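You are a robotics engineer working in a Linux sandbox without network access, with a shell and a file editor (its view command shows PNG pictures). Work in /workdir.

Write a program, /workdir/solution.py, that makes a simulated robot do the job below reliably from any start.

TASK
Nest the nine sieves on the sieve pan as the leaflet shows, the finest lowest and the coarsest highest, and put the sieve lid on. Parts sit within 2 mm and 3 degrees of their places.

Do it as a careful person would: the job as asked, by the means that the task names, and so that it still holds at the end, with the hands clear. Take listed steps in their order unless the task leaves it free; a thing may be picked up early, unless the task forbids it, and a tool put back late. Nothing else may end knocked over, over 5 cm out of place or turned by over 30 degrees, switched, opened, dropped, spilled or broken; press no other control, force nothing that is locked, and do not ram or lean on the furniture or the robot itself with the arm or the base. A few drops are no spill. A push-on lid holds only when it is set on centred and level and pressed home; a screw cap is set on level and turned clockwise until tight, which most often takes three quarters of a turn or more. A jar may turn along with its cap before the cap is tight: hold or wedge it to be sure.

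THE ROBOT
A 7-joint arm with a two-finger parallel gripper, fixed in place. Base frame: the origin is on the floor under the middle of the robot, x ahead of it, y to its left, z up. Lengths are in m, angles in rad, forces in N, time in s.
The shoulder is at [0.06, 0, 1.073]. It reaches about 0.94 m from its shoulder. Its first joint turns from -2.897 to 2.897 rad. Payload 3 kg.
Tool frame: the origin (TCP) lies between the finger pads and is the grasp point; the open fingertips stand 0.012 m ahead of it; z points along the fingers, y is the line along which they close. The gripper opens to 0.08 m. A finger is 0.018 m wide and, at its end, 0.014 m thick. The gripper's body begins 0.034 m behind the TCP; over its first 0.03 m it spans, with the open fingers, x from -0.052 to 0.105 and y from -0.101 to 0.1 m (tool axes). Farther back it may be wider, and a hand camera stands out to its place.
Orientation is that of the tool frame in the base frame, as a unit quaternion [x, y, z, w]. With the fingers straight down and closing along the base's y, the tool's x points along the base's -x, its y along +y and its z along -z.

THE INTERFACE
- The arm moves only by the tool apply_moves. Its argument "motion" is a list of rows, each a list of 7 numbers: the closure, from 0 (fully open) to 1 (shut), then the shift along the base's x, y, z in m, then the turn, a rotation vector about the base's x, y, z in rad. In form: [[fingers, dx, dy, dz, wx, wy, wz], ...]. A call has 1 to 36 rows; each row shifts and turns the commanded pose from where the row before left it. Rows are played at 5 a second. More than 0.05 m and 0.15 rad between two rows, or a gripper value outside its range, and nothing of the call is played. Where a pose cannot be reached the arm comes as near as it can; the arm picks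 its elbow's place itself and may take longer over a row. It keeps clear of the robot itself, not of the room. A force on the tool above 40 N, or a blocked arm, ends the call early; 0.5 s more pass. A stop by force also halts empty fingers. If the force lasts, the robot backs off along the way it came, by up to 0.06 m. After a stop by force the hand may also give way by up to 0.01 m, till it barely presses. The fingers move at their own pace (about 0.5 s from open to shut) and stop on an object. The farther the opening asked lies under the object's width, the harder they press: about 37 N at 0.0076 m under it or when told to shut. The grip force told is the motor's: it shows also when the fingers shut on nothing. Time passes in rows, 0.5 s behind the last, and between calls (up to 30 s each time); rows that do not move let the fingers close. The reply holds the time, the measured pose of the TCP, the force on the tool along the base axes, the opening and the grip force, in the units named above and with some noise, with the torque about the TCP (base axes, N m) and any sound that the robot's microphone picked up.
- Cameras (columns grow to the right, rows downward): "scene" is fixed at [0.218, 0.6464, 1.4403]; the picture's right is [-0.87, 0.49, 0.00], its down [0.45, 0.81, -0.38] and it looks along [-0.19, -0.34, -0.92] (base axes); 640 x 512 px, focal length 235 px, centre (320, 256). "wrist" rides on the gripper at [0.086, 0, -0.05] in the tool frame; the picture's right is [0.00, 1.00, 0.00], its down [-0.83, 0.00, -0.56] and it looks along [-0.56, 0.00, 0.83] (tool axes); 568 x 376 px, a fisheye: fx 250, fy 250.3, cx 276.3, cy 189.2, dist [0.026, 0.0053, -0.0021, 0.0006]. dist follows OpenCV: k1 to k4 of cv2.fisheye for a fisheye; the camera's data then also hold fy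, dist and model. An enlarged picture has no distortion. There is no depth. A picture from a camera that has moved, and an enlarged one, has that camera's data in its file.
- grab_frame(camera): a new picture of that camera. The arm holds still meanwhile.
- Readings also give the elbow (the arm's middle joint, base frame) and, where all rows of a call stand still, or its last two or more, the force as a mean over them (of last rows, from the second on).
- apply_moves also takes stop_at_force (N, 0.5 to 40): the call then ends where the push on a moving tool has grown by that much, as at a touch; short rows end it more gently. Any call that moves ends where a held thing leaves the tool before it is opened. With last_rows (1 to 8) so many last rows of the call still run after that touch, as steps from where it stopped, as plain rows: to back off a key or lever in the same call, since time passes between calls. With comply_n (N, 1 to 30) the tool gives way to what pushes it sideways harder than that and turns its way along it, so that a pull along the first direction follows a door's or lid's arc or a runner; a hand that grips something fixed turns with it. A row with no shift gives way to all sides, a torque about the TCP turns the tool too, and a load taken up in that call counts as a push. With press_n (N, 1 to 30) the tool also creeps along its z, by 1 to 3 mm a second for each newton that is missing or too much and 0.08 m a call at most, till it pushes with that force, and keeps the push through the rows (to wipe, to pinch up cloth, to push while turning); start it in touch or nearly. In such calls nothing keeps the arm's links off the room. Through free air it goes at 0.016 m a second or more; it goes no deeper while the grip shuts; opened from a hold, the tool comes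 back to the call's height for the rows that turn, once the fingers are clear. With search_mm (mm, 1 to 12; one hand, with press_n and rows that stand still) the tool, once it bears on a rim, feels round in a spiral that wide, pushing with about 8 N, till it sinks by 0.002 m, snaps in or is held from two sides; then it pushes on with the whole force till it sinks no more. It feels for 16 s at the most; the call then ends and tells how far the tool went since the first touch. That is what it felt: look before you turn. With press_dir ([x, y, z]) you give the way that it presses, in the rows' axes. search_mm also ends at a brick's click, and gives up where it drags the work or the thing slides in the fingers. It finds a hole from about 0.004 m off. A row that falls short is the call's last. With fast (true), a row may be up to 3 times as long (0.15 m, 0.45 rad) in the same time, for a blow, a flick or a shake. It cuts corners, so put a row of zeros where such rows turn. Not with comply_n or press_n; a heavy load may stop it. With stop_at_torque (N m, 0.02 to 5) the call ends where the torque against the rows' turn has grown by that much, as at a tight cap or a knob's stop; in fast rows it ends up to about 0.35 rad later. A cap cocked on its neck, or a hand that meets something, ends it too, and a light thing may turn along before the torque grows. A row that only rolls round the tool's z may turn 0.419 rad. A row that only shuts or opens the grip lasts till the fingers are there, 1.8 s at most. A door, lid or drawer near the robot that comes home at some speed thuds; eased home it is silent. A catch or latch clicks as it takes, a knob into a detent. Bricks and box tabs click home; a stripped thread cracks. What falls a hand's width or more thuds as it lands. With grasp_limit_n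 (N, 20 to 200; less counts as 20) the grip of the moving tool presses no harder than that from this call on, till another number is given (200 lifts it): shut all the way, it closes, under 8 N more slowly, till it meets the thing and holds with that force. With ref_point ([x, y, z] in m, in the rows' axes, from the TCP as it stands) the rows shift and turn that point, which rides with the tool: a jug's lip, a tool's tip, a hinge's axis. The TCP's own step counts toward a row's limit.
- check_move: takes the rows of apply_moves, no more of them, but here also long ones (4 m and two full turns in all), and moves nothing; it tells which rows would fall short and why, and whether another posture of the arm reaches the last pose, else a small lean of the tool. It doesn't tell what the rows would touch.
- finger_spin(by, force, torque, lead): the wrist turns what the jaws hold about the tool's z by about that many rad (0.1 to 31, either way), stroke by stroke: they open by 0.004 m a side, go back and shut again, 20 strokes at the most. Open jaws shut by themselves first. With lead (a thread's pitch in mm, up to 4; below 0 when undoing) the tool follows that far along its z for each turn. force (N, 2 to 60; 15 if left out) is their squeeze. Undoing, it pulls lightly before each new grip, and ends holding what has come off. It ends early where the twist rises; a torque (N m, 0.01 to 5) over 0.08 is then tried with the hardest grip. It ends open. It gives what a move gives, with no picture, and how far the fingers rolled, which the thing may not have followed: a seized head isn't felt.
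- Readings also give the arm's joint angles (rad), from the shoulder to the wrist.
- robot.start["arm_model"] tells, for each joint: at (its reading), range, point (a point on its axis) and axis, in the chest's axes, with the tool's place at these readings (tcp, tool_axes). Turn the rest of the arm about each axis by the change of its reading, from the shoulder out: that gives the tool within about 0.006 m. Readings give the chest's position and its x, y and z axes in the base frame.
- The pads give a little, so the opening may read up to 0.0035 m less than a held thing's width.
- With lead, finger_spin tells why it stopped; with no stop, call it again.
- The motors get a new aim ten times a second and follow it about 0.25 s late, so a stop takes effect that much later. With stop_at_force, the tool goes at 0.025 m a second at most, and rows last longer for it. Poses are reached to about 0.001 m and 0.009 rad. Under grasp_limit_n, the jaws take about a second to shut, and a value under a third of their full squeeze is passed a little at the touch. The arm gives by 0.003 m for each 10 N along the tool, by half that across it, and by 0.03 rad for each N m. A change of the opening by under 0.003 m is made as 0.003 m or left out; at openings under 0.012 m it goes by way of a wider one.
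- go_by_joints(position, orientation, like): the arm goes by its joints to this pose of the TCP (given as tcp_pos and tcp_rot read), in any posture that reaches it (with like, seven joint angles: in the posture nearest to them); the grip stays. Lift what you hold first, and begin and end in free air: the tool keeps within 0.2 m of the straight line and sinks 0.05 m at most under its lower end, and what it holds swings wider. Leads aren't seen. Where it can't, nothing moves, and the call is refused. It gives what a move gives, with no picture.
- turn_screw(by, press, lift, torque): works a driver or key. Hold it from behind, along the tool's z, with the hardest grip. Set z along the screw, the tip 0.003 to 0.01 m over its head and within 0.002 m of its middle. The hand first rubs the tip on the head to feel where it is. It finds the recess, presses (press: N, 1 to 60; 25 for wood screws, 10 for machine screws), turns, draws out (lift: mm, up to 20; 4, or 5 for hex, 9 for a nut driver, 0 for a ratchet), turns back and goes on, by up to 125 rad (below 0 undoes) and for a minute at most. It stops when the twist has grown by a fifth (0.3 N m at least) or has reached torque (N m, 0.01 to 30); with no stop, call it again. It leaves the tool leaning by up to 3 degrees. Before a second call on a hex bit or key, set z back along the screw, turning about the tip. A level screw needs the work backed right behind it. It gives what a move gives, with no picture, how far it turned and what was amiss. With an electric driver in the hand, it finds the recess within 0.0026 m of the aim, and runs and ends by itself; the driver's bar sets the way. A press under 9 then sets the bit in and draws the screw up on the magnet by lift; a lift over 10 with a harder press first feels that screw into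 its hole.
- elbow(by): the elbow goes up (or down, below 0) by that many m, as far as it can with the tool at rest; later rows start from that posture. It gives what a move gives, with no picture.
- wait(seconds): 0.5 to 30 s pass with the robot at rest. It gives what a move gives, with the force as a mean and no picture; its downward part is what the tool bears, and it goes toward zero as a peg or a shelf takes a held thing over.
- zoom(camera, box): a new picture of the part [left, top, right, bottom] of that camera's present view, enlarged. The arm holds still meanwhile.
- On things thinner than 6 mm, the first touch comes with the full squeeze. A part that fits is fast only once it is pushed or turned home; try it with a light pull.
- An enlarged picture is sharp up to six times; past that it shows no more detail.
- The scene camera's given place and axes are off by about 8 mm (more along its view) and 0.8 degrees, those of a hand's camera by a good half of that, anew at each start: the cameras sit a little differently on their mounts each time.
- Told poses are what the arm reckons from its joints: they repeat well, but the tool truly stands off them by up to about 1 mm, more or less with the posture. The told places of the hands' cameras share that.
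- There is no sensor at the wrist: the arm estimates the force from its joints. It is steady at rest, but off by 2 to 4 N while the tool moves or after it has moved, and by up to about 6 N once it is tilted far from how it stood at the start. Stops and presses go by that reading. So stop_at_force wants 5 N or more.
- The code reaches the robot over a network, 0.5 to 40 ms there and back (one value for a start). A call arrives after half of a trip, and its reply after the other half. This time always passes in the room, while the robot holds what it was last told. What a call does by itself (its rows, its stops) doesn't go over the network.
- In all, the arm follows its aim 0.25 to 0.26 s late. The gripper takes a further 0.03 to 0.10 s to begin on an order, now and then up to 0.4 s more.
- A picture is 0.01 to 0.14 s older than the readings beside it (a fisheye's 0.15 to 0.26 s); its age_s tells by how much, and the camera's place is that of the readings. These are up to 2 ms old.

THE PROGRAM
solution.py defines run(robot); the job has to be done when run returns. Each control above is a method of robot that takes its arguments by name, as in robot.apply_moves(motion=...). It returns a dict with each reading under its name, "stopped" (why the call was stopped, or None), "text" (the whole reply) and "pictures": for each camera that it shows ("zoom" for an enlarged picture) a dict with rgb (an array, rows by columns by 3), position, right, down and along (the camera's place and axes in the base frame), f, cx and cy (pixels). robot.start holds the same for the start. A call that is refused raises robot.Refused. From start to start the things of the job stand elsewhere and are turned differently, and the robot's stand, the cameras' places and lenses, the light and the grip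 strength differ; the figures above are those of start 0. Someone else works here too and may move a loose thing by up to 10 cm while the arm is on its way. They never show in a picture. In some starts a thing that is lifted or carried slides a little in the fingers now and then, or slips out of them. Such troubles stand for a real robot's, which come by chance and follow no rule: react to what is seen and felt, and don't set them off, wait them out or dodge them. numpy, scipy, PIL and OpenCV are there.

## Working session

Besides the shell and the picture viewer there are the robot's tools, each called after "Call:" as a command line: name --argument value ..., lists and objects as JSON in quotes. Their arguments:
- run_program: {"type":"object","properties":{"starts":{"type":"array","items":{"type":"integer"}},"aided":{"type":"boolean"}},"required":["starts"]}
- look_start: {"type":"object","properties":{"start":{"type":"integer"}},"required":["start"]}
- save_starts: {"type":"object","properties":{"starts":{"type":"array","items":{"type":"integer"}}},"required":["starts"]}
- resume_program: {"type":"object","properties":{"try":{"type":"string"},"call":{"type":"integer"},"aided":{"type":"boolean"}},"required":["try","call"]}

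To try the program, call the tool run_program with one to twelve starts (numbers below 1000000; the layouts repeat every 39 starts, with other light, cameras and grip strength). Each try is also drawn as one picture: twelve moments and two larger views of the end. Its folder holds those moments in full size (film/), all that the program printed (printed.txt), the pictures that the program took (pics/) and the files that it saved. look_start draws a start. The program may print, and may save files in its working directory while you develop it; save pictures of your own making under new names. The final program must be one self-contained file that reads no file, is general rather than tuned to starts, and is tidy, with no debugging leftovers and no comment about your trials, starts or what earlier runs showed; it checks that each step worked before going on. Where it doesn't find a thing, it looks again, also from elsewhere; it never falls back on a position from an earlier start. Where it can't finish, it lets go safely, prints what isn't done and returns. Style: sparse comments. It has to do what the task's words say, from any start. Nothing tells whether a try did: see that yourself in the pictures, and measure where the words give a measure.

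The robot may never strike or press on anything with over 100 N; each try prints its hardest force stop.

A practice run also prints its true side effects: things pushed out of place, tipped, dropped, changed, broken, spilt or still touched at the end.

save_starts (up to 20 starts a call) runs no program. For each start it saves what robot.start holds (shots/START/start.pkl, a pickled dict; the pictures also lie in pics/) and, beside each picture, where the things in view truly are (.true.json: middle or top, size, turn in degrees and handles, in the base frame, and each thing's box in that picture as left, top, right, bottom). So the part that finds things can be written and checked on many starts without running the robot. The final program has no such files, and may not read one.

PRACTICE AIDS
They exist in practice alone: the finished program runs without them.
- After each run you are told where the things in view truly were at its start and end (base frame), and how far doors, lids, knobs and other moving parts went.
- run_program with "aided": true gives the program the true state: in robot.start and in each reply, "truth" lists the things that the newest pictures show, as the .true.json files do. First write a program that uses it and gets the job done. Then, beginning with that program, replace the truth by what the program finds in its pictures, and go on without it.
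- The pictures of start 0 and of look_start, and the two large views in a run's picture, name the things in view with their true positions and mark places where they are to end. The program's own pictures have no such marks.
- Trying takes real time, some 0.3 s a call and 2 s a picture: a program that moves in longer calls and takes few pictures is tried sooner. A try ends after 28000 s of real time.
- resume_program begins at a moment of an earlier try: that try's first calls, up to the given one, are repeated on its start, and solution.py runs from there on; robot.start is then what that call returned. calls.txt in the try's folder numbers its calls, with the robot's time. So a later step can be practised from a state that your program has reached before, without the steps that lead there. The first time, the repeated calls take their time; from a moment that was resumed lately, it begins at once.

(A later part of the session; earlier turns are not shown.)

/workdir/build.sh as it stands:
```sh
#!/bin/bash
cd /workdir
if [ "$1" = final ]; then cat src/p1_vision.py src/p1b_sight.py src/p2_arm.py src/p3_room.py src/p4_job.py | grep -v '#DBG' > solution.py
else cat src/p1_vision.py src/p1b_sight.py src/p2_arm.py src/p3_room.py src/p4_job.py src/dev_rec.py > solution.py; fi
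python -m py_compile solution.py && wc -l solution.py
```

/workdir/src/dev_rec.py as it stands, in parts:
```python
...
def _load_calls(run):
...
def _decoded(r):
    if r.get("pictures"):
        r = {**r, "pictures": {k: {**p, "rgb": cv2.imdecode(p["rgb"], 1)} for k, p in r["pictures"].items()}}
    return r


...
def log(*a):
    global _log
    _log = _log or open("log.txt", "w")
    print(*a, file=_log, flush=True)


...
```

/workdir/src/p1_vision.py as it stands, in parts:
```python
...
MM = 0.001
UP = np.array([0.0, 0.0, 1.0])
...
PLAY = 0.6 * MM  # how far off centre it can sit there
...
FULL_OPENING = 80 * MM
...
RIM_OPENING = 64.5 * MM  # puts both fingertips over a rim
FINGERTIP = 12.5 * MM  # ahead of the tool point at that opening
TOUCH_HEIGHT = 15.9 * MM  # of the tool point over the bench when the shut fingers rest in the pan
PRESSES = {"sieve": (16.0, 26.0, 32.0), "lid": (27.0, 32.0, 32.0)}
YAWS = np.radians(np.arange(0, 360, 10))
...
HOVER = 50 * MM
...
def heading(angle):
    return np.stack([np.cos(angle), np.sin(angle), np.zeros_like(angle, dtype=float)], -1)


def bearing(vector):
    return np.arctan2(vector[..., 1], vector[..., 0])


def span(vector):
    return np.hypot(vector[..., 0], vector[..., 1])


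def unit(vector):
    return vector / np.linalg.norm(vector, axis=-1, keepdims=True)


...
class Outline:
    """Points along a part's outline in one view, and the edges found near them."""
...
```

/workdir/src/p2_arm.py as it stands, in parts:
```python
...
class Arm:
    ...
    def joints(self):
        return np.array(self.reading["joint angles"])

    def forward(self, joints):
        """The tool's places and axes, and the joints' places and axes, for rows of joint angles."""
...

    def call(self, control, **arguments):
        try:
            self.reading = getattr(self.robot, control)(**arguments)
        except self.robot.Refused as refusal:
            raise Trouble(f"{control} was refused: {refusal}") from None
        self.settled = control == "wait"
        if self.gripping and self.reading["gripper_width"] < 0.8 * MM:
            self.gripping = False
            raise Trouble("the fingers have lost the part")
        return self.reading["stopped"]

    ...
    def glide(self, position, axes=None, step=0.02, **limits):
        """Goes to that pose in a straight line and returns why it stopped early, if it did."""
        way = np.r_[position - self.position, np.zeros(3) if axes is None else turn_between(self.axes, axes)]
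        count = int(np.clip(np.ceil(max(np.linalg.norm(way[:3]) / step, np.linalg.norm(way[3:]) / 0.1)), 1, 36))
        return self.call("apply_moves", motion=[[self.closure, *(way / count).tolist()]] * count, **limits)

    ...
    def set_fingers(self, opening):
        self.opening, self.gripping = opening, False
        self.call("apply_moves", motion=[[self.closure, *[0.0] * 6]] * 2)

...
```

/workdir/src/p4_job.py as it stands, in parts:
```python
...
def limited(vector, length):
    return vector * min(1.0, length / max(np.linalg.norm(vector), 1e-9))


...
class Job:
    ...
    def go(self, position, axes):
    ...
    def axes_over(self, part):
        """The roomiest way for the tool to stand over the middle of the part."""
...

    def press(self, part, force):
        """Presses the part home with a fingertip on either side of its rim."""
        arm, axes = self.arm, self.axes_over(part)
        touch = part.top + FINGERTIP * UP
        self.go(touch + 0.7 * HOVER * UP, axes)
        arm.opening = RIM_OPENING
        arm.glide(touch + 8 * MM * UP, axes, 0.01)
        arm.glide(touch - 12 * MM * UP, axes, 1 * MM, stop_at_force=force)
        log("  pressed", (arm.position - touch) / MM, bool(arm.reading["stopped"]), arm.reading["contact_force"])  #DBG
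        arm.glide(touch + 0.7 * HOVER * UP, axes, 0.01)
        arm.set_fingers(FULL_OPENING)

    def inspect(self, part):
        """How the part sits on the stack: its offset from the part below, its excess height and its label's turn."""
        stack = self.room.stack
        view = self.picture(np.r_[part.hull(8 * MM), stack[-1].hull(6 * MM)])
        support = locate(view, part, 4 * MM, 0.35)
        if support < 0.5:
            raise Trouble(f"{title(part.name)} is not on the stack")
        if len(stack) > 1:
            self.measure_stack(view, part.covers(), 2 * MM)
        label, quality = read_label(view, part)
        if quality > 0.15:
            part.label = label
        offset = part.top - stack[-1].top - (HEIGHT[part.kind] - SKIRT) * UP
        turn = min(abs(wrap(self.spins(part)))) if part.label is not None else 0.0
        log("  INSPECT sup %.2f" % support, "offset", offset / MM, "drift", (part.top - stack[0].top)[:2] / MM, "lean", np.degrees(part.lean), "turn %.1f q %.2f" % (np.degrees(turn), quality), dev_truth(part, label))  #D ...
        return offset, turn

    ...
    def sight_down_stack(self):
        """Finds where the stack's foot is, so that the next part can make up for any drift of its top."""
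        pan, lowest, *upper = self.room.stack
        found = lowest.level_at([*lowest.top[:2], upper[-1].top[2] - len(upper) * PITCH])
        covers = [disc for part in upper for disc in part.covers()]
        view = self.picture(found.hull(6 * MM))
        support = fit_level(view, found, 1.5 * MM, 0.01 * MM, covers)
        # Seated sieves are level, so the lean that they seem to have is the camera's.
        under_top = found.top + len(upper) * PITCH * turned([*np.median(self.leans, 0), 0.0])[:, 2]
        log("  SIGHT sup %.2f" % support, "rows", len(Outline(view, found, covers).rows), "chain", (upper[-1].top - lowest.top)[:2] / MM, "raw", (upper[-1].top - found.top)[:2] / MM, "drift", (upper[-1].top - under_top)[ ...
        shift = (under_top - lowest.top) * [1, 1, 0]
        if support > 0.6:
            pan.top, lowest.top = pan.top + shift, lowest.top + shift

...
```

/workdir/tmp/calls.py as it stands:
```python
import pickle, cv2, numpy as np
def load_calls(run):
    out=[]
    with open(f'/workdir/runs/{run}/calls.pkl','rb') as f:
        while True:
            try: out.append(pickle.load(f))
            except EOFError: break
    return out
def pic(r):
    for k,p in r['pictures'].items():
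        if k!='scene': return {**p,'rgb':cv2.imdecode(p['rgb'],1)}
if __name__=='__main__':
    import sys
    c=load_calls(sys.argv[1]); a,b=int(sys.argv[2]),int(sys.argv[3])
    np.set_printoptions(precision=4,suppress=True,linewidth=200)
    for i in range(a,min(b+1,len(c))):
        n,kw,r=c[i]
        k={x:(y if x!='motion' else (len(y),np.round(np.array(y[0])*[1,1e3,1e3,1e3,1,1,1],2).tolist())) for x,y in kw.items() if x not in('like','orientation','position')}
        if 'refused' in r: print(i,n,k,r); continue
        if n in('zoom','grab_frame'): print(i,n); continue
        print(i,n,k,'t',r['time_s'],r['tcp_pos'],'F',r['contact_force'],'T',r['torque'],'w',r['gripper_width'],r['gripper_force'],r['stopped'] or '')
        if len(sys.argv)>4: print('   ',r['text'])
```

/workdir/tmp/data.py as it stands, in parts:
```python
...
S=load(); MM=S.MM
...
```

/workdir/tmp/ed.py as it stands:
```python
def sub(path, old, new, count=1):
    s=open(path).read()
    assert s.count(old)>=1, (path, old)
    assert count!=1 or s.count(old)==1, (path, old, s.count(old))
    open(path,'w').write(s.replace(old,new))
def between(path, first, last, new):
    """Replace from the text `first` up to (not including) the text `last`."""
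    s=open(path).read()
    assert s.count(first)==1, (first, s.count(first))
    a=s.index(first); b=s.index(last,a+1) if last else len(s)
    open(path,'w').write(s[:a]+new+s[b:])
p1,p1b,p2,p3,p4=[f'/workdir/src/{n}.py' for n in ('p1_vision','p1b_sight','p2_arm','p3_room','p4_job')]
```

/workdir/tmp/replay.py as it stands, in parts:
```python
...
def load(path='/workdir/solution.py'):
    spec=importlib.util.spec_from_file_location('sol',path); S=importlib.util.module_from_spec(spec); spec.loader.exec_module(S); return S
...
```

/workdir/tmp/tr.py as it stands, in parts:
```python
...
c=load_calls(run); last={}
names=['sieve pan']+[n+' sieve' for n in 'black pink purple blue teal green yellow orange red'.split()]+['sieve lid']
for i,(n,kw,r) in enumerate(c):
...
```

```bash
cd /workdir/tmp; python calls.py 024_start31 578 660 | cut -c1-215 | grep -v "zoom\|wait"; grep -n "" ../runs/024_start31/log.txt | sed -n 150,200p | grep "STEP\|miss\|lowered\|INSPECT\|pressed\|stack sup\|grip" | cut -c1-190
```

```text
578 go_by_joints {} t 509.7 [0.2566, 0.4347, 0.8513] F [0.4, 0.1, -1.6] T [0.02, 0.01, -0.03] w 0.0029 36.8 
581 apply_moves {'motion': (3, [1.0, -0.13, 0.04, -7.99, 0.0, -0.0, -0.0])} t 511.9 [0.2571, 0.435, 0.8272] F [0.0, -1.1, -0.5] T [0.29, -0.12, 0.17] w 0.0029 37.2 
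584 apply_moves {'motion': (1, [1.0, -0.29, 0.05, -0.08, 0.0, -0.0, -0.0])} t 513.7 [0.2562, 0.4359, 0.8271] F [0.4, -1.0, 0.0] T [0.26, -0.06, 0.19] w 0.0029 37.1 
585 apply_moves {'motion': (14, [1.0, 0.0, 0.0, -0.99, 0.0, 0.0, 0.0]), 'stop_at_force': 9} t 517.0 [0.2564, 0.4352, 0.8165] F [0.3, -1.8, 7.3] T [0.13, 0.26, 0.25] w 0.0029 37.4 
586 apply_moves {'motion': (2, [0.7, 0.0, 0.0, 0.0, 0.0, 0.0, 0.0])} t 518.6 [0.2563, 0.4353, 0.8167] F [0.5, -0.6, -0.3] T [-0.03, -0.01, 0.16] w 0.0238 0.2 
587 apply_moves {'motion': (3, [0.7, 0.0, 0.0, 16.67, 0.0, 0.0, 0.0])} t 519.7 [0.2559, 0.4349, 0.8637] F [0.2, -0.5, -0.3] T [0.1, -0.04, 0.16] w 0.0238 0.1 
588 apply_moves {'motion': (2, [0.0, 0.0, 0.0, 0.0, 0.0, 0.0, 0.0])} t 521.0 [0.2559, 0.4349, 0.8637] F [0.1, -0.5, -0.1] T [0.09, -0.04, 0.15] w 0.0798 0.1 
591 go_by_joints {} t 523.1 [0.2218, 0.417, 0.8714] F [-0.3, -0.6, -0.4] T [0.1, -0.17, 0.13] w 0.0798 0.0 
592 apply_moves {'motion': (3, [0.19, 0.19, -0.13, -9.09, -0.0, 0.0, 0.0])} t 524.2 [0.2228, 0.4165, 0.8437] F [0.7, 0.0, 0.3] T [0.11, 0.01, 0.05] w 0.0648 0.0 
593 apply_moves {'motion': (20, [0.19, -0.02, 0.01, -0.98, -0.0, -0.0, 0.0]), 'stop_at_force': 16.0} t 528.0 [0.2229, 0.4167, 0.8355] F [0.6, 0.0, 1.7] T [0.09, 0.15, 0.12] w 0.0648 0.0 stopped in row 16: the force 
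594 apply_moves {'motion': (4, [0.19, -0.13, -0.02, 8.91, 0.0, -0.0, -0.0])} t 529.3 [0.2226, 0.4165, 0.8711] F [0.6, -1.2, -0.4] T [0.04, -0.06, 0.1] w 0.0648 0.1 
595 apply_moves {'motion': (2, [0.0, 0.0, 0.0, 0.0, 0.0, 0.0, 0.0])} t 530.4 [0.2226, 0.4165, 0.8711] F [0.6, -0.9, -0.5] T [0.04, -0.05, 0.08] w 0.0798 0.1 
598 go_by_joints {} t 532.5 [0.2217, 0.4168, 0.8709] F [0.9, -1.6, -1.4] T [0.21, -0.01, 0.06] w 0.0798 0.2 
599 apply_moves {'motion': (3, [0.19, 0.22, 0.02, -8.98, 0.0, 0.0, -0.0])} t 533.6 [0.2228, 0.4171, 0.8444] F [0.2, -0.4, 1.0] T [0.17, -0.08, 0.18] w 0.0648 0.0 
600 apply_moves {'motion': (21, [0.19, -0.02, -0.01, -0.97, -0.0, -0.0, -0.0]), 'stop_at_force': 26.0} t 538.1 [0.223, 0.4174, 0.8354] F [-0.1, -1.2, 2.9] T [0.24, 0.19, 0.2] w 0.065 0.6 stopped in row 20: the force
601 apply_moves {'motion': (4, [0.19, -0.16, -0.14, 8.89, 0.0, -0.0, 0.0])} t 539.5 [0.2226, 0.4164, 0.8707] F [0.5, 0.3, 0.2] T [-0.03, 0.03, 0.02] w 0.0648 0.1 
602 apply_moves {'motion': (2, [0.0, 0.0, 0.0, 0.0, 0.0, 0.0, 0.0])} t 540.6 [0.222, 0.4168, 0.8705] F [0.6, 0.4, 0.1] T [-0.05, 0.01, -0.01] w 0.0798 0.0 
605 go_by_joints {} t 542.7 [0.2225, 0.4163, 0.8707] F [0.8, -0.1, 0.5] T [0.01, 0.09, 0.01] w 0.0798 0.0 
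606 apply_moves {'motion': (3, [0.19, 0.03, 0.13, -8.98, -0.0, 0.0, -0.0])} t 544.0 [0.2223, 0.4169, 0.8434] F [-1.1, -0.7, 0.1] T [0.09, -0.09, 0.16] w 0.0648 0.1 
607 apply_moves {'motion': (20, [0.19, 0.01, -0.01, -0.98, 0.0, -0.0, -0.0]), 'stop_at_force': 32.0} t 548.5 [0.2228, 0.4176, 0.8349] F [-1.5, -8.8, 28.3] T [-0.34, 0.39, 0.26] w 0.065 0.3 
608 apply_moves {'motion': (4, [0.19, -0.05, -0.23, 8.96, 0.0, -0.0, -0.0])} t 549.8 [0.2224, 0.4168, 0.8598] F [0.1, -1.2, 0.6] T [0.22, 0.01, 0.04] w 0.0648 0.0 
609 apply_moves {'motion': (2, [0.0, 0.0, 0.0, 0.0, 0.0, 0.0, 0.0])} t 551.0 [0.2224, 0.4167, 0.8598] F [0.1, -1.2, 0.7] T [0.22, 0.0, 0.04] w 0.0798 0.1 
612 go_by_joints {} t 553.3 [0.2572, 0.4375, 0.8677] F [0.4, -1.1, -0.5] T [0.17, -0.09, 0.16] w 0.0798 0.0 
615 apply_moves {'motion': (1, [0.7, -0.64, -0.85, -12.26, 0.0, -0.02, 0.0])} t 555.8 [0.2565, 0.4358, 0.8555] F [0.3, -1.0, 0.4] T [0.17, 0.1, 0.07] w 0.0242 0.0 
616 apply_moves {'motion': (10, [0.7, -0.02, 0.08, -3.76, -0.0, -0.0, -0.0]), 'stop_at_force': 9} t 558.3 [0.2567, 0.4375, 0.8173] F [1.0, -0.1, 0.0] T [0.06, 0.06, 0.09] w 0.0242 0.0 
619 apply_moves {'motion': (2, [1.0, 0.0, 0.0, 0.0, 0.0, 0.0, 0.0])} t 560.5 [0.2565, 0.4374, 0.8174] F [0.0, -0.9, 0.2] T [0.1, -0.02, 0.1] w 0.0029 37.2 
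620 apply_moves {'motion': (3, [1.0, 0.0, 0.0, 3.33, 0.0, 0.0, -0.0])} t 561.6 [0.2563, 0.4369, 0.8272] F [0.8, -1.6, -0.7] T [0.16, 0.05, -0.05] w 0.0029 36.7 
621 apply_moves {'motion': (3, [1.0, -0.01, -0.12, 13.58, -0.0, 0.0, -0.0])} t 562.7 [0.2563, 0.4364, 0.8681] F [1.7, -0.6, 0.1] T [0.17, 0.04, 0.2] w 0.0029 37.0 
624 go_by_joints {} t 564.7 [0.2561, 0.4372, 0.8517] F [0.5, -0.2, -0.9] T [0.01, 0.03, 0.1] w 0.0029 37.2 
627 apply_moves {'motion': (3, [1.0, -0.38, 0.31, -7.96, -0.0, -0.0, 0.0])} t 566.9 [0.2547, 0.437, 0.8279] F [0.7, 0.6, -1.1] T [-0.12, 0.05, 0.24] w 0.0029 37.1 
630 apply_moves {'motion': (1, [1.0, 0.18, 0.31, 0.01, 0.0, 0.0, 0.0])} t 568.8 [0.2555, 0.4381, 0.8277] F [0.6, 0.9, -0.9] T [-0.14, 0.01, 0.2] w 0.0029 37.1 
631 apply_moves {'motion': (14, [1.0, 0.0, 0.0, -0.95, 0.0, 0.0, 0.0]), 'stop_at_force': 9} t 572.2 [0.2553, 0.4382, 0.8176] F [0.1, -1.2, 1.4] T [0.2, -0.07, 0.09] w 0.0029 37.0 stopped in row 14: the force on the 
632 apply_moves {'motion': (2, [0.7, 0.0, 0.0, 0.0, 0.0, 0.0, 0.0])} t 573.3 [0.2552, 0.4383, 0.8176] F [0.0, -0.7, 0.1] T [0.11, -0.17, 0.06] w 0.0238 0.0 
633 apply_moves {'motion': (3, [0.7, 0.0, 0.0, 16.67, 0.0, 0.0, 0.0])} t 574.5 [0.2544, 0.4379, 0.8676] F [-1.2, 0.1, -0.4] T [0.09, -0.25, 0.04] w 0.0238 0.1 
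634 apply_moves {'motion': (2, [0.0, 0.0, 0.0, 0.0, 0.0, 0.0, 0.0])} t 575.8 [0.2545, 0.4381, 0.8676] F [-1.2, 0.1, -0.2] T [0.09, -0.23, 0.04] w 0.0795 0.0 
637 go_by_joints {} t 577.9 [0.2213, 0.4183, 0.8707] F [0.0, -0.8, -1.5] T [0.13, -0.08, 0.19] w 0.0795 0.1 
638 apply_moves {'motion': (3, [0.19, 0.12, -0.04, -8.86, -0.0, -0.0, -0.0])} t 579.0 [0.2222, 0.4181, 0.8443] F [0.4, -0.3, 0.2] T [0.1, 0.02, 0.06] w 0.0645 0.1 
639 apply_moves {'motion': (21, [0.19, -0.03, 0.0, -0.96, -0.0, -0.0, -0.0]), 'stop_at_force': 16.0} t 583.0 [0.2223, 0.4183, 0.8346] F [0.7, -0.7, 1.4] T [0.15, -0.06, 0.0] w 0.0645 0.1 stopped in row 17: the force
640 apply_moves {'motion': (4, [0.19, -0.16, -0.03, 9.13, 0.0, 0.0, -0.0])} t 584.4 [0.2215, 0.4181, 0.8707] F [0.3, -1.5, 0.0] T [0.26, 0.04, -0.05] w 0.0645 0.1 
641 apply_moves {'motion': (2, [0.0, 0.0, 0.0, 0.0, 0.0, 0.0, 0.0])} t 585.5 [0.2215, 0.4182, 0.8708] F [0.3, -1.6, -0.1] T [0.27, 0.03, -0.07] w 0.0795 0.1 
644 go_by_joints {} t 589.5 [0.4525, 0.5033, 0.8175] F [-0.1, -0.6, 0.6] T [0.06, -0.03, 0.23] w 0.0795 0.1 
647 apply_moves {'motion': (1, [0.7, -0.7, -0.1, -12.12, 0.0, 0.0, 0.0])} t 591.8 [0.4511, 0.5032, 0.8055] F [0.0, -0.6, 0.6] T [-0.01, -0.19, 0.12] w 0.0237 0.1 
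648 apply_moves {'motion': (10, [0.7, 0.04, 0.0, -3.74, -0.0, -0.0, -0.0]), 'stop_at_force': 9} t 594.4 [0.4511, 0.5031, 0.7685] F [0.5, -0.2, 0.4] T [0.22, 0.04, 0.2] w 0.0237 0.1 
651 apply_moves {'motion': (2, [1.0, 0.0, 0.0, 0.0, 0.0, 0.0, 0.0])} t 596.5 [0.451, 0.503, 0.7685] F [0.6, -0.1, 0.4] T [0.21, 0.05, 0.22] w 0.0024 37.1 
652 apply_moves {'motion': (3, [1.0, 0.0, 0.0, 3.33, -0.0, -0.0, -0.0])} t 597.6 [0.4513, 0.5034, 0.7786] F [1.1, -0.5, -1.7] T [0.1, 0.07, -0.03] w 0.0024 36.9 
653 apply_moves {'motion': (2, [1.0, 0.1, -0.1, 19.74, -0.0, -0.0, -0.0])} t 598.5 [0.4511, 0.503, 0.8179] F [0.3, -1.5, -0.7] T [0.19, 0.1, 0.14] w 0.0024 36.7 
656 go_by_joints {} t 600.6 [0.4517, 0.5027, 0.8475] F [0.6, -1.3, -1.3] T [0.07, -0.06, -0.04] w 0.0024 37.4 
657 go_by_joints {} t 602.8 [0.2252, 0.4575, 0.8784] F [1.0, -1.3, -0.5] T [0.22, -0.11, 0.2] w 0.0024 37.2 
660 apply_moves {'motion': (3, [1.0, -0.14, 0.1, -7.82, 0.0, -0.0, -0.0])} t 605.0 [0.2249, 0.4575, 0.8555] F [-0.1, 0.3, -0.4] T [0.04, -0.14, 0.1] w 0.0024 37.2 
150:  find stack sup 0.75 [ 0.22 -0.38 -0.5 ]
151:  find stack sup 0.87 [-0.31 -0.41 -0.74]
152:  find stack sup 0.94 [ 0.26  0.27 -0.59]
153:survey 26 bench 740.1 mount [ 6.26 -3.35  8.75  3.2   0.85 -2.85] missing [] labels 5
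154:STEP pink t 483.0 call 565
157:  grip 0.0029 37.1 miss [-0.52 -0.15 -0.17]
160:  stack sup 0.84 [-0.32  0.09  0.17] | true 763-796 tilt 0 err [-0.3 -0.2]
161:  miss [ -0.43   0.17 -35.05] lean [-0.1   0.07] spin -0.1
163:  stack sup 0.93 [-0.08 -0.1   0.05] | true 763-796 tilt 0 err [-0.4 -0.3]
164:  miss [ -0.57   0.09 -11.2 ] lean [-0.08  0.  ] spin -0.0
165:  lowered [-0.09  0.31  0.51] False [0.3, -1.8, 7.3] [0.13, 0.26, 0.25]
166:  stack sup 0.85 [ 0.03 -0.08  0.4 ] | true 763-796 tilt 0 err [ 0.6 -0.4]
167:  INSPECT sup 1.00 offset [-0.27 -0.02  0.81] drift [0.2  0.36] lean [0.07 1.05] turn 0.1 q 0.38 | true 789-824 tilt 1 err [ 0.4 -0.4] lab -0.1
168:  pressed [ 0.52  0.09 -0.64] True [0.6, 0.0, 1.7]
169:  stack sup 0.73 [-0.09  0.24 -0.38] | true 763-796 tilt 0 err [ 0.6 -0.1]
170:  INSPECT sup 1.00 offset [-0.21 -0.02  1.02] drift [0.26 0.36] lean [-0.07  1.08] turn 0.4 q 0.18 | true 789-824 tilt 1 err [ 0.3 -0.1] lab 0.5
171:  pressed [ 0.65  0.55 -0.57] True [-0.1, -1.2, 2.9]
172:  stack sup 0.77 [ 0.24 -0.12 -0.25] | true 763-796 tilt 0 err [ 0.8 -0.2]
173:  INSPECT sup 0.98 offset [-0.2  -0.07  1.05] drift [0.27 0.3 ] lean [-0.06  1.09] turn 0.4 q 0.18 | true 789-824 tilt 1 err [ 0.6 -0.3] lab 0.5
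174:  pressed [ 0.2   0.92 -0.86] False [-1.5, -8.8, 28.3]
175:  stack sup 0.71 [-0.11  0.42  0.18] | true 763-796 tilt 0 err [0.7 0.2]
176:  INSPECT sup 0.97 offset [-0.29 -0.03  1.1 ] drift [0.18 0.35] lean [-0.07  1.09] turn 0.4 q 0.20 | true 789-824 tilt 1 err [0.4 0.1] lab 0.5
179:  grip 0.0029 37.2 miss [ 0.24  0.85 -0.54]
182:  stack sup 0.83 [-0.95  1.51  0.08] | true 763-796 tilt 0 err [-0.3  0.7]
183:  miss [ -1.12   0.9  -34.95] lean [0.16 0.23] spin 0.1
185:  stack sup 0.92 [ 0.16 -0.43  0.17] | true 763-796 tilt 0 err [-0.1  0.2]
186:  miss [  0.4    0.56 -10.86] lean [-0.12 -0.28] spin 0.1
187:  lowered [0.26 0.52 0.57] True [0.1, -1.2, 1.4] [0.2, -0.07, 0.09]
188:  stack sup 0.85 [-0.06 -0.08  0.33] | true 763-796 tilt 0 err [-0.2  0.2]
189:  INSPECT sup 1.00 offset [-0.17  0.02  0.65] drift [0.29 0.4 ] lean [0.14 0.92] turn 0.1 q 0.36 | true 789-824 tilt 1 err [ 0.7 -0.8] lab -0.0
190:  pressed [ 0.63  0.12 -1.52] True [0.7, -0.7, 1.4]
191:  stack sup 0.77 [ 0.46  0.59 -0.13] | true 763-796 tilt 0 err [ 0.3 -0.2]
192:  INSPECT sup 1.00 offset [-0.02  0.56 -0.13] drift [0.44 0.94] lean [-0.23 -0.16] turn 0.6 q 0.19 | true 789-822 tilt 0 err [0.3 0.3] lab -0.5
193:STEP purple t 586.5 call 643
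196:  grip 0.0024 37.1 miss [-0.5  -0.2   0.42]
199:  stack sup 0.96 [-0.34  0.1   0.2 ] | true 789-822 tilt 0 err [-0.1  0.4]
200:  miss [ -0.43   0.3  -34.48] lean [-0.    0.07] spin -0.0
```

```bash
cd /workdir/tmp; cat > shear.py <<'EOF'
import sys,glob,os,pickle,collections
from calls import *
from scipy.spatial.transform import Rotation
names=['sieve pan']+[n+' sieve' for n in 'black pink purple blue teal green yellow orange red'.split()]+['sieve lid']
E=collections.defaultdict(list); P=[]
for d in sorted(glob.glob('/workdir/runs/01[89]_*')+glob.glob('/workdir/runs/02[234]_*')):
    run=os.path.basename(d)
    try: c=load_calls(run)
    except Exception as e: continue
    last={}; prev=None; tag=None
    for i,(n,kw,r) in enumerate(c):
        if 'tcp_pos' not in r: continue
        T={t['name']:t for t in r.get('truth') or []}
        pan=last.get('sieve pan')
        if pan and n=='apply_moves':
            p=np.array(r['tcp_pos']); rad=np.array(pan['centre'][:2])-[0.06,0]; reach=np.linalg.norm(rad); rad/=reach; tan=np.array([-rad[1],rad[0]])
            near=np.hypot(*(p[:2]-pan['centre'][:2]))<0.05
            f=kw.get('stop_at_force'); cl=kw['motion'][0][0]; dz=sum(m[3] for m in kw['motion'])
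            tag=None
            if near:
                if f and f>10: tag='press %d'%f
                elif f and cl==1: tag='lower'
                elif abs(dz)<1e-6 and cl<1 and prev['gripper_width']<0.022: tag='release'
                elif abs(dz)<1e-6 and cl==1: tag='grip'
                elif dz>0 and 0.1<cl<0.3: tag='after press'
                elif dz>0: tag='up'
                else: tag='other'
                for k,nm in enumerate(names):
                    if nm in T and nm in last and np.hypot(*np.subtract(last[nm]['centre'],pan['centre'])[:2])<0.005 and abs(last[nm]['centre'][2]-0.753-0.026*k)<0.004:
                        dd=np.subtract(T[nm]['centre'],last[nm]['centre'])[:2]*1000
                        if np.abs(dd).max()<5: E[tag].append((dd@rad,dd@tan,k))
                if f and f>10:
                    top=[T.get(nm) or last[nm] for nm in names if nm in last and np.hypot(*np.subtract(last[nm]['centre'],pan['centre'])[:2])<0.005][-1]
                    dp=p-prev['tcp_pos']; F=np.subtract(r['contact_force'],prev['contact_force'])
                    cmd=np.sum(kw['motion'],0)[1:4]
                    P.append(dict(run=run,i=i,f=f,stopped=bool(r['stopped']),reach=reach,z=p[2],dp=np.array([dp[:2]@rad,dp[:2]@tan,dp[2]]),cmd=np.array([cmd[:2]@rad,cmd[:2]@tan,cmd[2]]),F=np.array([F[:2]@rad,F[:2]@tan,F[2]]),name=top['name'],before=last[top['name']]['tilt'],after=top['tilt'],axes=Rotation.from_quat(r['tcp_rot']).as_matrix(),joints=r['joint angles']))
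        last.update(T); prev=r
pickle.dump(P,open('presses.pkl','wb'))
for k,v in E.items():
    v=np.array(v); print(k.ljust(12),len(v),'mean rad %.3f tan %.3f'%tuple(v[:,:2].mean(0)),'mean|.| %.3f'%abs(v[:,:2]).mean())
np.set_printoptions(precision=1,suppress=True,linewidth=170)
for p in P:
    if not p['stopped']: print(p['run'],p['f'],p['name'][:9],'reach %.2f z %.2f'%(p['reach'],p['z']),'miss',(p['dp']-p['cmd'])*1000,'F',p['F'])
EOF
python shear.py
```

```text
up           3135 mean rad -0.002 tan 0.002 mean|.| 0.005
grip         184 mean rad -0.030 tan 0.146 mean|.| 0.212
lower        1501 mean rad 0.006 tan 0.000 mean|.| 0.032
release      1723 mean rad -0.001 tan 0.002 mean|.| 0.024
other        5716 mean rad 0.000 tan 0.000 mean|.| 0.000
press 14     89 mean rad 0.114 tan -0.002 mean|.| 0.114
after press  602 mean rad -0.050 tan 0.003 mean|.| 0.052
press 26     136 mean rad 0.379 tan -0.061 mean|.| 0.300
press 16     187 mean rad 0.212 tan 0.016 mean|.| 0.172
press 32     18 mean rad 0.454 tan 0.091 mean|.| 0.333
press 27     172 mean rad 0.222 tan -0.023 mean|.| 0.191
018_start0 26.0 sieve lid reach 0.53 z 1.02 miss [ 1.1  0.1 11.4] F [-4.7 -0.6 23.4]
018_start1 26.0 sieve lid reach 0.56 z 1.02 miss [ 0.3  0.  10.7] F [-6.1  0.3 23.7]
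018_start2 26.0 sieve lid reach 0.65 z 1.02 miss [ 1.   0.  11.3] F [-4.4  0.8 19. ]
018_start4 26.0 sieve lid reach 0.67 z 1.02 miss [ 0.3  0.1 10.6] F [-2.7 -0.  16.8]
018_start6 26.0 sieve lid reach 0.62 z 1.02 miss [-0.2  0.1 11.1] F [-3.8 -0.6 20.8]
019_start12 32.0 black sie reach 0.65 z 0.81 miss [ 1.7  0.2 11.6] F [-8.4  0.3 22.3]
019_start12 27.0 sieve lid reach 0.66 z 1.02 miss [ 0.4  0.1 11.2] F [-3.3 -0.5 18.5]
019_start13 27.0 sieve lid reach 0.71 z 1.02 miss [ 0.3  0.2 11.3] F [-3.7  0.9 18.3]
019_start16 27.0 sieve lid reach 0.53 z 1.02 miss [ 0.4 -0.2 10.9] F [-4.6 -0.1 24.4]
019_start23 26.0 orange si reach 0.55 z 0.99 miss [ 0.3  0.1 10.5] F [-3.7  2.6 19.6]
019_start23 27.0 sieve lid reach 0.55 z 1.02 miss [ 0.  -0.8 11. ] F [-5.3 -0.3 22.8]
019_start24 27.0 sieve lid reach 0.65 z 1.02 miss [ 0.9 -0.1 11.1] F [-1.7  0.2 17.9]
019_start25 27.0 sieve lid reach 0.43 z 1.02 miss [ 0.6 -0.3 10.7] F [-3.7 -1.3 23.7]
019_start9 26.0 teal siev reach 0.56 z 0.91 miss [ 1.2  0.2 10. ] F [-5.   1.4 20.7]
019_start9 27.0 sieve lid reach 0.56 z 1.02 miss [ 0.8 -0.3 10.7] F [-3.6  1.5 19.9]
022_start28 27.0 sieve lid reach 0.59 z 1.02 miss [ 0.8  0.  10.9] F [-5.2 -0.  18.3]
022_start29 32.0 pink siev reach 0.57 z 0.83 miss [ 0.   0.4 11.4] F [-7.8  1.2 25.9]
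022_start34 26.0 red sieve reach 0.59 z 1.02 miss [ 0.4 -0.6 11. ] F [-3.8 -0.1 23.1]
022_start34 27.0 sieve lid reach 0.59 z 1.02 miss [ 0.6  0.4 11.2] F [-2.9 -0.3 21.3]
023_start22 26.0 black sie reach 0.69 z 0.81 miss [ 0.9  0.2 11.4] F [-8.2 -1.4 21.6]
023_start22 27.0 sieve lid reach 0.69 z 1.02 miss [-0.1 -0.1 11. ] F [-4.4 -0.  17.6]
023_start26 27.0 sieve lid reach 0.61 z 1.02 miss [ 0.4 -0.1 11. ] F [-3.6  0.9 22.7]
023_start31 26.0 red sieve reach 0.45 z 0.96 miss [ 0.8  0.1 10.1] F [-5.9  1.  22.8]
023_start31 27.0 sieve lid reach 0.45 z 1.02 miss [ 0.8 -0.6 10.8] F [-4.2 -0.1 25. ]
023_start33 26.0 black sie reach 0.58 z 0.81 miss [ 1.1  0.1 10.8] F [-6.1 -0.4 22.8]
024_start26 27.0 sieve lid reach 0.61 z 1.02 miss [ 0.4 -0.1 11.1] F [-1.4  1.8 20.9]
024_start31 32.0 pink siev reach 0.45 z 0.83 miss [ 0.9  0.1 11.1] F [-7.7 -2.6 28.2]
024_start33 26.0 pink siev reach 0.58 z 0.83 miss [ 0.7 -0.1 10.4] F [-6.9 -2.  22.7]
024_start33 26.0 red sieve reach 0.58 z 1.02 miss [ 0.7 -0.6 11. ] F [-3.3 -0.6 22.7]
024_start33 27.0 sieve lid reach 0.58 z 1.02 miss [ 0.7 -0.  10.7] F [-4.8 -0.6 20.5]
024_start36 32.0 red sieve reach 0.46 z 1.02 miss [ 0.1 -0.6 10.8] F [-5.2 -0.3 22.3]
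024_start36 26.0 red sieve reach 0.46 z 1.02 miss [ 0.7  0.2 11. ] F [-4.6  0.4 22.9]
024_start36 27.0 sieve lid reach 0.46 z 1.02 miss [ 0.3  0.1 11.1] F [-2.8  0.7 23.5]
```

```bash
cd /workdir/tmp; cat > shear2.py <<'EOF'
from data import *
from scipy.optimize import nnls
P=pickle.load(open('presses.pkl','rb'))
past=S._load_calls('024_start36')
class R: start=S._decoded(past[0][2])
arm=S.Arm(R)
Q=[p for p in P if not p['stopped']]
tool,axes,places,ways=arm.forward(np.array([p['joints'] for p in Q]))
rows=[];rhs=[];Js=[]
for p,t,pl,w in zip(Q,tool,places,ways):
    rad=S.unit((t-arm.shoulder)*[1,1,0]); B=np.array([rad,np.cross(S.UP,rad),S.UP])
    J=B@np.cross(w,t+[0,0,-0.012]-pl).T; Js.append(J)
    F=p['F']; cols=[J[:,:4]@J[:,:4].T@F,J[:,4:]@J[:,4:].T@F,np.diag([.5,.5,1])@F]
    rows.append(np.array(cols).T); rhs.append((p['dp']-p['cmd'])*1000)
A=np.vstack(rows); b=np.concatenate(rhs); W=np.tile([1,1,.4],len(Q))
x,_=nnls(A*W[:,None],b*W); print(x,(A@x-b).reshape(-1,3).std(0),(A@x-b).reshape(-1,3).mean(0))
for p,J in list(zip(Q,Js))[::3]:
    C=x[0]*J[:,:4]@J[:,:4].T+x[1]*J[:,4:]@J[:,4:].T+x[2]*np.diag([.5,.5,1])
    print('reach %.2f z %.2f'%(p['reach'],p['z']),'slant %.2f'%(C[0,2]/C[2,2]),'Crr %.2f Czz %.2f'%(C[0,0],C[2,2]), 'emp %.2f'%(((p['dp']-p['cmd'])[0]*1000-p['F'][0]*C[0,0])/((p['dp']-p['cmd'])[2]*1000-p['F'][0]*C[0,2])))
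# wedges
import collections
print('wedges')
for run in sorted({p['run'] for p in P}):
    L=open(f'/workdir/runs/{run}/log.txt').read().split('\n')
    ev=[l for l in L if 'INSPECT' in l or 'pressed' in l]
    ps=[p for p in P if p['run']==run]; k=0
    for j,l in enumerate(ev):
        if 'pressed' in l:
            p=ps[k] if k<len(ps) else None; k+=1
            if not p or j+1>=len(ev) or 'lid' in p['name']: continue
            lean=lambda l:np.array(re.search(r'lean \[(.*?)\]',l)[1].split(),float)
            a,b=lean(ev[j-1]),lean(ev[j+1]); y=p['axes'][:2,1]
            print(run[4:],int(p['f']),'lean %.1f -> %.1f'%(np.hypot(*a),np.hypot(*b)),'off line %.0f'%np.degrees(np.arcsin(abs(a@y)/np.hypot(*a))), 'OK' if np.hypot(*b)<0.4 else '--')
EOF
python shear2.py
```

```text
[0.34 0.   0.34] [0.45 0.47 0.72] [ 0.02  0.07 -0.17]
reach 0.53 z 1.02 slant 0.14 Crr 0.22 Czz 0.50 emp 0.18
reach 0.67 z 1.02 slant 0.12 Crr 0.21 Czz 0.57 emp 0.08
reach 0.66 z 1.02 slant 0.12 Crr 0.21 Czz 0.56 emp 0.09
reach 0.55 z 0.99 slant 0.15 Crr 0.23 Czz 0.51 emp 0.10
reach 0.43 z 1.02 slant 0.15 Crr 0.22 Czz 0.47 emp 0.13
reach 0.59 z 1.02 slant 0.13 Crr 0.22 Czz 0.53 emp 0.17
reach 0.59 z 1.02 slant 0.13 Crr 0.22 Czz 0.53 emp 0.11
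reach 0.61 z 1.02 slant 0.13 Crr 0.21 Czz 0.54 emp 0.10
reach 0.58 z 0.81 slant 0.23 Crr 0.28 Czz 0.50 emp 0.24
reach 0.58 z 0.83 slant 0.22 Crr 0.28 Czz 0.50 emp 0.23
reach 0.46 z 1.02 slant 0.15 Crr 0.22 Czz 0.48 emp 0.12
wedges
start0 14 lean 1.1 -> 0.0 off line 39 OK
start0 14 lean 1.1 -> 0.1 off line 72 OK
start0 14 lean 1.2 -> 0.0 off line 89 OK
start0 14 lean 1.2 -> 1.2 off line 34 --
start0 14 lean 1.2 -> 0.1 off line 36 OK
start1 14 lean 1.2 -> 0.2 off line 9 OK
start1 14 lean 1.1 -> 0.0 off line 8 OK
start2 14 lean 1.2 -> 0.1 off line 42 OK
start2 14 lean 1.3 -> 0.2 off line 35 OK
start2 14 lean 1.3 -> 0.2 off line 16 OK
start4 14 lean 1.4 -> 0.0 off line 52 OK
start7 14 lean 1.3 -> 1.3 off line 80 --
start7 14 lean 1.3 -> 0.1 off line 76 OK
start7 14 lean 1.4 -> 1.3 off line 19 --
start7 14 lean 1.3 -> 1.2 off line 29 --
start7 14 lean 1.2 -> 0.2 off line 1 OK
start12 16 lean 1.3 -> 1.2 off line 27 --
start12 26 lean 1.2 -> 1.2 off line 25 --
start12 32 lean 1.2 -> 1.1 off line 14 --
start12 16 lean 0.0 -> 0.1 off line 77 OK
start13 16 lean 1.2 -> 0.1 off line 38 OK
start16 16 lean 1.2 -> 0.1 off line 1 OK
start16 26 lean 0.1 -> 0.1 off line 79 OK
start16 16 lean 1.4 -> 0.2 off line 35 OK
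start23 16 lean 0.2 -> 0.3 off line 7 OK
start23 16 lean 1.2 -> 0.2 off line 58 OK
start23 16 lean 1.1 -> 0.2 off line 87 OK
start23 16 lean 1.3 -> 0.3 off line 37 OK
start23 16 lean 1.5 -> 1.5 off line 43 --
start23 26 lean 1.5 -> 0.2 off line 32 OK
start23 16 lean 1.4 -> 0.1 off line 29 OK
start9 16 lean 1.3 -> 0.2 off line 70 OK
start9 16 lean 1.3 -> 1.2 off line 52 --
start9 26 lean 1.2 -> 0.1 off line 36 OK
start28 16 lean 1.3 -> 0.1 off line 38 OK
start28 16 lean 1.1 -> 0.1 off line 20 OK
start29 16 lean 1.3 -> 1.1 off line 78 --
start29 26 lean 1.1 -> 1.2 off line 67 --
start29 32 lean 1.2 -> 0.1 off line 67 OK
start30 16 lean 1.4 -> 0.1 off line 10 OK
start34 16 lean 0.1 -> 0.2 off line 39 OK
start34 16 lean 1.1 -> 0.1 off line 65 OK
start34 16 lean 1.2 -> 1.1 off line 53 --
start34 26 lean 1.1 -> 0.1 off line 50 OK
start22 16 lean 0.1 -> 0.1 off line 88 OK
start22 26 lean 0.1 -> 0.0 off line 10 OK
start22 16 lean 1.3 -> 0.0 off line 19 OK
start31 16 lean 1.1 -> 0.1 off line 59 OK
start31 16 lean 1.4 -> 0.2 off line 44 OK
start31 16 lean 1.4 -> 1.3 off line 13 --
start31 26 lean 1.3 -> 0.2 off line 16 OK
start32 16 lean 0.1 -> 0.2 off line 85 OK
start32 26 lean 0.2 -> 0.2 off line 65 OK
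start33 16 lean 1.3 -> 1.1 off line 22 --
start33 26 lean 1.1 -> 0.1 off line 3 OK
start26 16 lean 1.3 -> 0.1 off line 24 OK
start31 16 lean 1.1 -> 1.1 off line 33 --
start31 26 lean 1.1 -> 1.1 off line 25 --
start31 32 lean 1.1 -> 1.1 off line 26 --
start31 16 lean 0.9 -> 0.3 off line 40 OK
start31 16 lean 1.1 -> 0.1 off line 22 OK
start32 16 lean 0.1 -> 0.1 off line 39 OK
start33 16 lean 1.2 -> 1.1 off line 39 --
start33 26 lean 1.1 -> 0.2 off line 21 OK
start33 16 lean 1.4 -> 1.2 off line 65 --
start33 26 lean 1.2 -> 0.1 off line 46 OK
start35 16 lean 1.2 -> 0.1 off line 78 OK
start36 16 lean 1.4 -> 0.2 off line 27 OK
start36 16 lean 0.9 -> 1.0 off line 68 --
start36 26 lean 1.0 -> 1.0 off line 88 --
start36 32 lean 1.0 -> 0.9 off line 87 --
start36 16 lean 1.1 -> 0.9 off line 71 --
start36 26 lean 0.9 -> 0.2 off line 70 OK
```

```bash
cd /workdir/tmp; cat > shear3.py <<'EOF'
from data import *
P=pickle.load(open('presses.pkl','rb'))
past=S._load_calls('024_start36')
class R: start=S._decoded(past[0][2])
arm=S.Arm(R)
rows=[]
vec=lambda l,k:np.array(re.search(k+r' \[(.*?)\]',l)[1].split(),float)
for run in sorted({p['run'] for p in P}):
    L=open(f'/workdir/runs/{run}/log.txt').read().split('\n')
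    ev=[l for l in L if 'INSPECT' in l or 'pressed' in l or 'lowered' in l]
    ps=[p for p in P if p['run']==run]; k=0
    for j,l in enumerate(ev):
        if 'pressed' in l:
            p=ps[k] if k<len(ps) else None; k+=1
            if not p or j+1>=len(ev) or 'lid' in p['name'] or 'INSPECT' not in ev[j+1]: continue
            a,b=vec(ev[j-1],'lean'),vec(ev[j+1],'lean')
            if np.hypot(*a)<0.7: continue
            t=arm.forward(np.array([p['joints']]))[0][0]; rad=S.unit((t-arm.shoulder)[:2])
            low=S.unit(np.array([a[1],-a[0]])); off=vec(ev[j-1],'offset'); off2=vec(ev[j+1],'offset')
            lw=vec(ev[j-2],'lowered')[:2]@low if 'lowered' in ev[j-2] else np.nan
            rows.append((low@rad,p['f'],np.hypot(*b)<0.4,off[:2]@low,off2[:2]@low,lw,p['z']))
rows=np.array(sorted(rows))
for lo,hi in ((-1,-.6),(-.6,-.2),(-.2,.2),(.2,.6),(.6,1.01)):
    r=rows[(rows[:,0]>=lo)&(rows[:,0]<hi)]; print('low side outward %.1f..%.1f'%(lo,hi),len(r),'ok',int(r[:,2].sum()))
print('top offset toward low side before %.2f+-%.2f'%(rows[:,3].mean(),rows[:,3].std()),'after ok %.2f+-%.2f'%(rows[rows[:,2]>0,4].mean(),rows[rows[:,2]>0,4].std()),'lowered %.2f+-%.2f'%(np.nanmean(rows[:,5]),np.nanstd(rows[:,5])))
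# all placements: offset of the seated ones, and lateral miss when lowering
O=[];W=[]
for f in glob.glob('/workdir/runs/0[12][2349]_*/log.txt'):
    ev=[l for l in open(f) if 'INSPECT' in l or 'lowered' in l]
    for a,b in zip(ev,ev[1:]):
        if 'lowered' in a and 'INSPECT' in b and 'q 0.00' not in b:
            w=np.hypot(*vec(b,'lean'))>0.6; W.append((np.hypot(*vec(a,'lowered')[:2]),w,np.hypot(*vec(b,'offset')[:2]),vec(a,'lowered')[2]))
W=np.array(W); print(len(W),'wedged',W[:,1].mean().round(2),'miss rms',np.sqrt((W[:,0]**2).mean()).round(2),'seated offsets',np.percentile(W[W[:,1]==0,2],[10,50,90,99]).round(2),'z',W[W[:,1]==0,3].mean().round(2),W[W[:,1]==1,3].mean().round(2))
for lo,hi in ((0,.3),(.3,.5),(.5,.7),(.7,2)):
    r=W[(W[:,0]>=lo)&(W[:,0]<hi)]; print(lo,hi,len(r),r[:,1].mean().round(2))
EOF
python shear3.py
```

```text
low side outward -1.0..-0.6 10 ok 3
low side outward -0.6..-0.2 6 ok 3
low side outward -0.2..0.2 5 ok 4
low side outward 0.2..0.6 15 ok 8
low side outward 0.6..1.0 28 ok 23
top offset toward low side before -0.10+-0.31 after ok -0.17+-0.41 lowered -0.29+-0.36
188 wedged 0.18 miss rms 0.57 seated offsets [0.1  0.36 0.58 0.8 ] z 0.27 1.36
0 0.3 41 0.17
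0.3 0.5 57 0.19
0.5 0.7 47 0.13
0.7 2 43 0.21
```

```bash
cd /workdir/tmp; cat > ch2.py <<'EOF'
from ed import *
sub(p2,'''    def call(self, control, **arguments):''','''    def give(self):
        """The way that the tool yields to a push from below, per unit of rise."""
        tool, _, places, ways = self.forward(self.joints[None])
        levers = np.cross(ways[0, :4], tool - places[0, :4])
        way = UP + levers.T @ levers[:, 2]
        return way / way[2]

    def call(self, control, **arguments):''')
between(p4,'    def press(self, part, force):','    def inspect(','''    def press(self, part, force):
        """Presses the part home with a fingertip on either side of its rim."""
        arm, axes = self.arm, self.axes_over(part)
        touch = part.top + FINGERTIP * UP
        self.go(touch + 0.7 * HOVER * UP, axes)
        # Pressing against the arm's give keeps the stack from shearing; a part that hangs is eased to its low side.
        way = arm.give() - (span(part.lean) > 0.01) * 0.28 * heading(bearing(part.axes[:, 2]))
        arm.opening = RIM_OPENING
        arm.glide(touch + 8 * MM * way, axes, 0.01)
        arm.glide(touch - 12 * MM * way, axes, 1 * MM, stop_at_force=force)
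        log("  pressed", (arm.position - touch) / MM, bool(arm.reading["stopped"]), arm.reading["contact_force"], way)  #DBG
        arm.glide(arm.position + 0.7 * HOVER * arm.give(), axes, 0.01)
        arm.set_fingers(FULL_OPENING)

''')
sub(p1,'PRESSES = {"sieve": (16.0, 26.0, 32.0)','PRESSES = {"sieve": (14.0, 18.0, 24.0)')
sub(p4,'''        shift = (under_top - lowest.top) * [1, 1, 0]
        if support > 0.6:''','''        shift = limited((under_top - lowest.top) * [1, 1, 0], PLAY)
        if support > 0.7 and len(Outline(view, found, covers).rows) >= 20:''')
EOF
python ch2.py; cd ..; ./build.sh; cd tmp; python calls.py 024_start36 1128 1146 | cut -c1-220 | grep -v zoom; python calls.py 024_start31 606 609 x | grep -v "^ *\(chest\|elbow\|joint\|tcp_rot\|torque\|gripper\)" | cut -c1-250
```

```text
1781 solution.py
1129 apply_moves {'motion': (3, [1.0, -0.05, 0.05, -7.94, -0.0, 0.0, 0.0])} t 1035.2 [0.3463, 0.3613, 1.0342] F [1.6, 0.7, -1.0] T [0.01, 0.02, 0.08] w 0.0204 26.0 
1130 wait {'seconds': 0.5} t 1036.3 [0.3463, 0.3614, 1.0341] F [1.7, 0.8, -1.2] T [-0.08, 0.03, 0.12] w 0.0204 26.1 
1132 apply_moves {'motion': (1, [1.0, 0.35, -0.27, 0.01, 0.0, -0.0, 0.0])} t 1037.1 [0.3463, 0.3614, 1.034] F [1.6, 0.9, -1.2] T [-0.08, 0.02, 0.12] w 0.0204 25.9 
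1133 apply_moves {'motion': (14, [1.0, 0.0, 0.0, -0.99, 0.0, 0.0, 0.0]), 'stop_at_force': 9} t 1040.5 [0.3472, 0.3612, 1.0226] F [-0.1, 0.0, 4.1] T [-0.15, -0.05, 0.16] w 0.0204 25.9 
1134 apply_moves {'motion': (2, [0.45, 0.0, 0.0, 0.0, 0.0, 0.0, 0.0])} t 1042.0 [0.3471, 0.3611, 1.0226] F [0.6, 1.1, -0.2] T [-0.11, -0.08, 0.17] w 0.0436 0.1 
1135 apply_moves {'motion': (3, [0.45, 0.0, 0.0, 16.67, 0.0, 0.0, 0.0])} t 1043.1 [0.347, 0.361, 1.0704] F [0.5, 1.3, -1.1] T [-0.16, -0.08, 0.0] w 0.0436 0.1 
1136 apply_moves {'motion': (2, [0.0, 0.0, 0.0, 0.0, 0.0, 0.0, 0.0])} t 1044.3 [0.3469, 0.361, 1.0706] F [0.4, 1.2, -1.0] T [-0.15, -0.08, 0.01] w 0.0796 0.1 
1137 wait {'seconds': 0.5} t 1045.3 [0.3469, 0.361, 1.0705] F [0.4, 1.2, -1.1] T [-0.15, -0.09, 0.01] w 0.0796 0.1 
1139 go_by_joints {} t 1046.3 [0.3472, 0.3613, 1.054] F [0.4, 2.1, -0.5] T [-0.22, -0.21, 0.06] w 0.0796 0.1 
1140 apply_moves {'motion': (3, [0.19, -0.05, -0.11, -8.95, 0.0, 0.0, -0.0])} t 1047.4 [0.3471, 0.3608, 1.0277] F [0.8, 1.0, -0.4] T [0.01, -0.08, 0.03] w 0.0644 0.0 
1141 apply_moves {'motion': (21, [0.19, -0.0, 0.01, -0.98, -0.0, -0.0, -0.0]), 'stop_at_force': 27.0} t 1052.2 [0.3472, 0.3613, 1.0183] F [-1.5, -0.8, 23.1] T [-0.42, 0.26, 0.07] w 0.0648 1.0 
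1142 apply_moves {'motion': (4, [0.19, -0.03, -0.08, 8.96, -0.0, 0.0, -0.0])} t 1053.5 [0.3468, 0.3602, 1.0429] F [1.3, 0.3, -1.8] T [-0.01, -0.04, 0.01] w 0.0644 0.1 
1143 apply_moves {'motion': (2, [0.0, 0.0, 0.0, 0.0, 0.0, 0.0, 0.0])} t 1054.6 [0.3468, 0.3601, 1.0428] F [1.3, 0.3, -1.8] T [-0.02, -0.04, 0.01] w 0.0796 0.0 
1144 wait {'seconds': 0.5} t 1055.7 [0.3468, 0.3601, 1.0428] F [1.3, 0.3, -1.8] T [-0.01, -0.04, 0.0] w 0.0796 0.1 
1146 apply_moves {'motion': (3, [0.0, 0.0, 0.0, 16.67, 0.0, 0.0, 0.0])} t 1056.9 [0.3468, 0.3602, 1.0927] F [1.3, 1.7, -1.5] T [-0.29, 0.01, 0.08] w 0.0796 0.0 
606 apply_moves {'motion': (3, [0.19, 0.03, 0.13, -8.98, -0.0, 0.0, -0.0])} t 544.0 [0.2223, 0.4169, 0.8434] F [-1.1, -0.7, 0.1] T [0.09, -0.09, 0.16] w 0.0648 0.1 
    time_s: 544.0
tcp_pos: [0.2223, 0.4169, 0.8434]
contact_force: [-1.1, -0.7, 0.1]
607 apply_moves {'motion': (20, [0.19, 0.01, -0.01, -0.98, 0.0, -0.0, -0.0]), 'stop_at_force': 32.0} t 548.5 [0.2228, 0.4176, 0.8349] F [-1.5, -8.8, 28.3] T [-0.34, 0.39, 0.26] w 0.065 0.3 
    time_s: 548.5
tcp_pos: [0.2228, 0.4176, 0.8349]
contact_force: [-1.5, -8.8, 28.3]
608 apply_moves {'motion': (4, [0.19, -0.05, -0.23, 8.96, 0.0, -0.0, -0.0])} t 549.8 [0.2224, 0.4168, 0.8598] F [0.1, -1.2, 0.6] T [0.22, 0.01, 0.04] w 0.0648 0.0 
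    time_s: 549.8
tcp_pos: [0.2224, 0.4168, 0.8598]
contact_force: [0.1, -1.2, 0.6]
609 apply_moves {'motion': (2, [0.0, 0.0, 0.0, 0.0, 0.0, 0.0, 0.0])} t 551.0 [0.2224, 0.4167, 0.8598] F [0.1, -1.2, 0.7] T [0.22, 0.0, 0.04] w 0.0798 0.1 
    time_s: 551.0
tcp_pos: [0.2224, 0.4167, 0.8598]
contact_force: [0.1, -1.2, 0.7]
mean force: [0.09, -1.23, 0.69]
```

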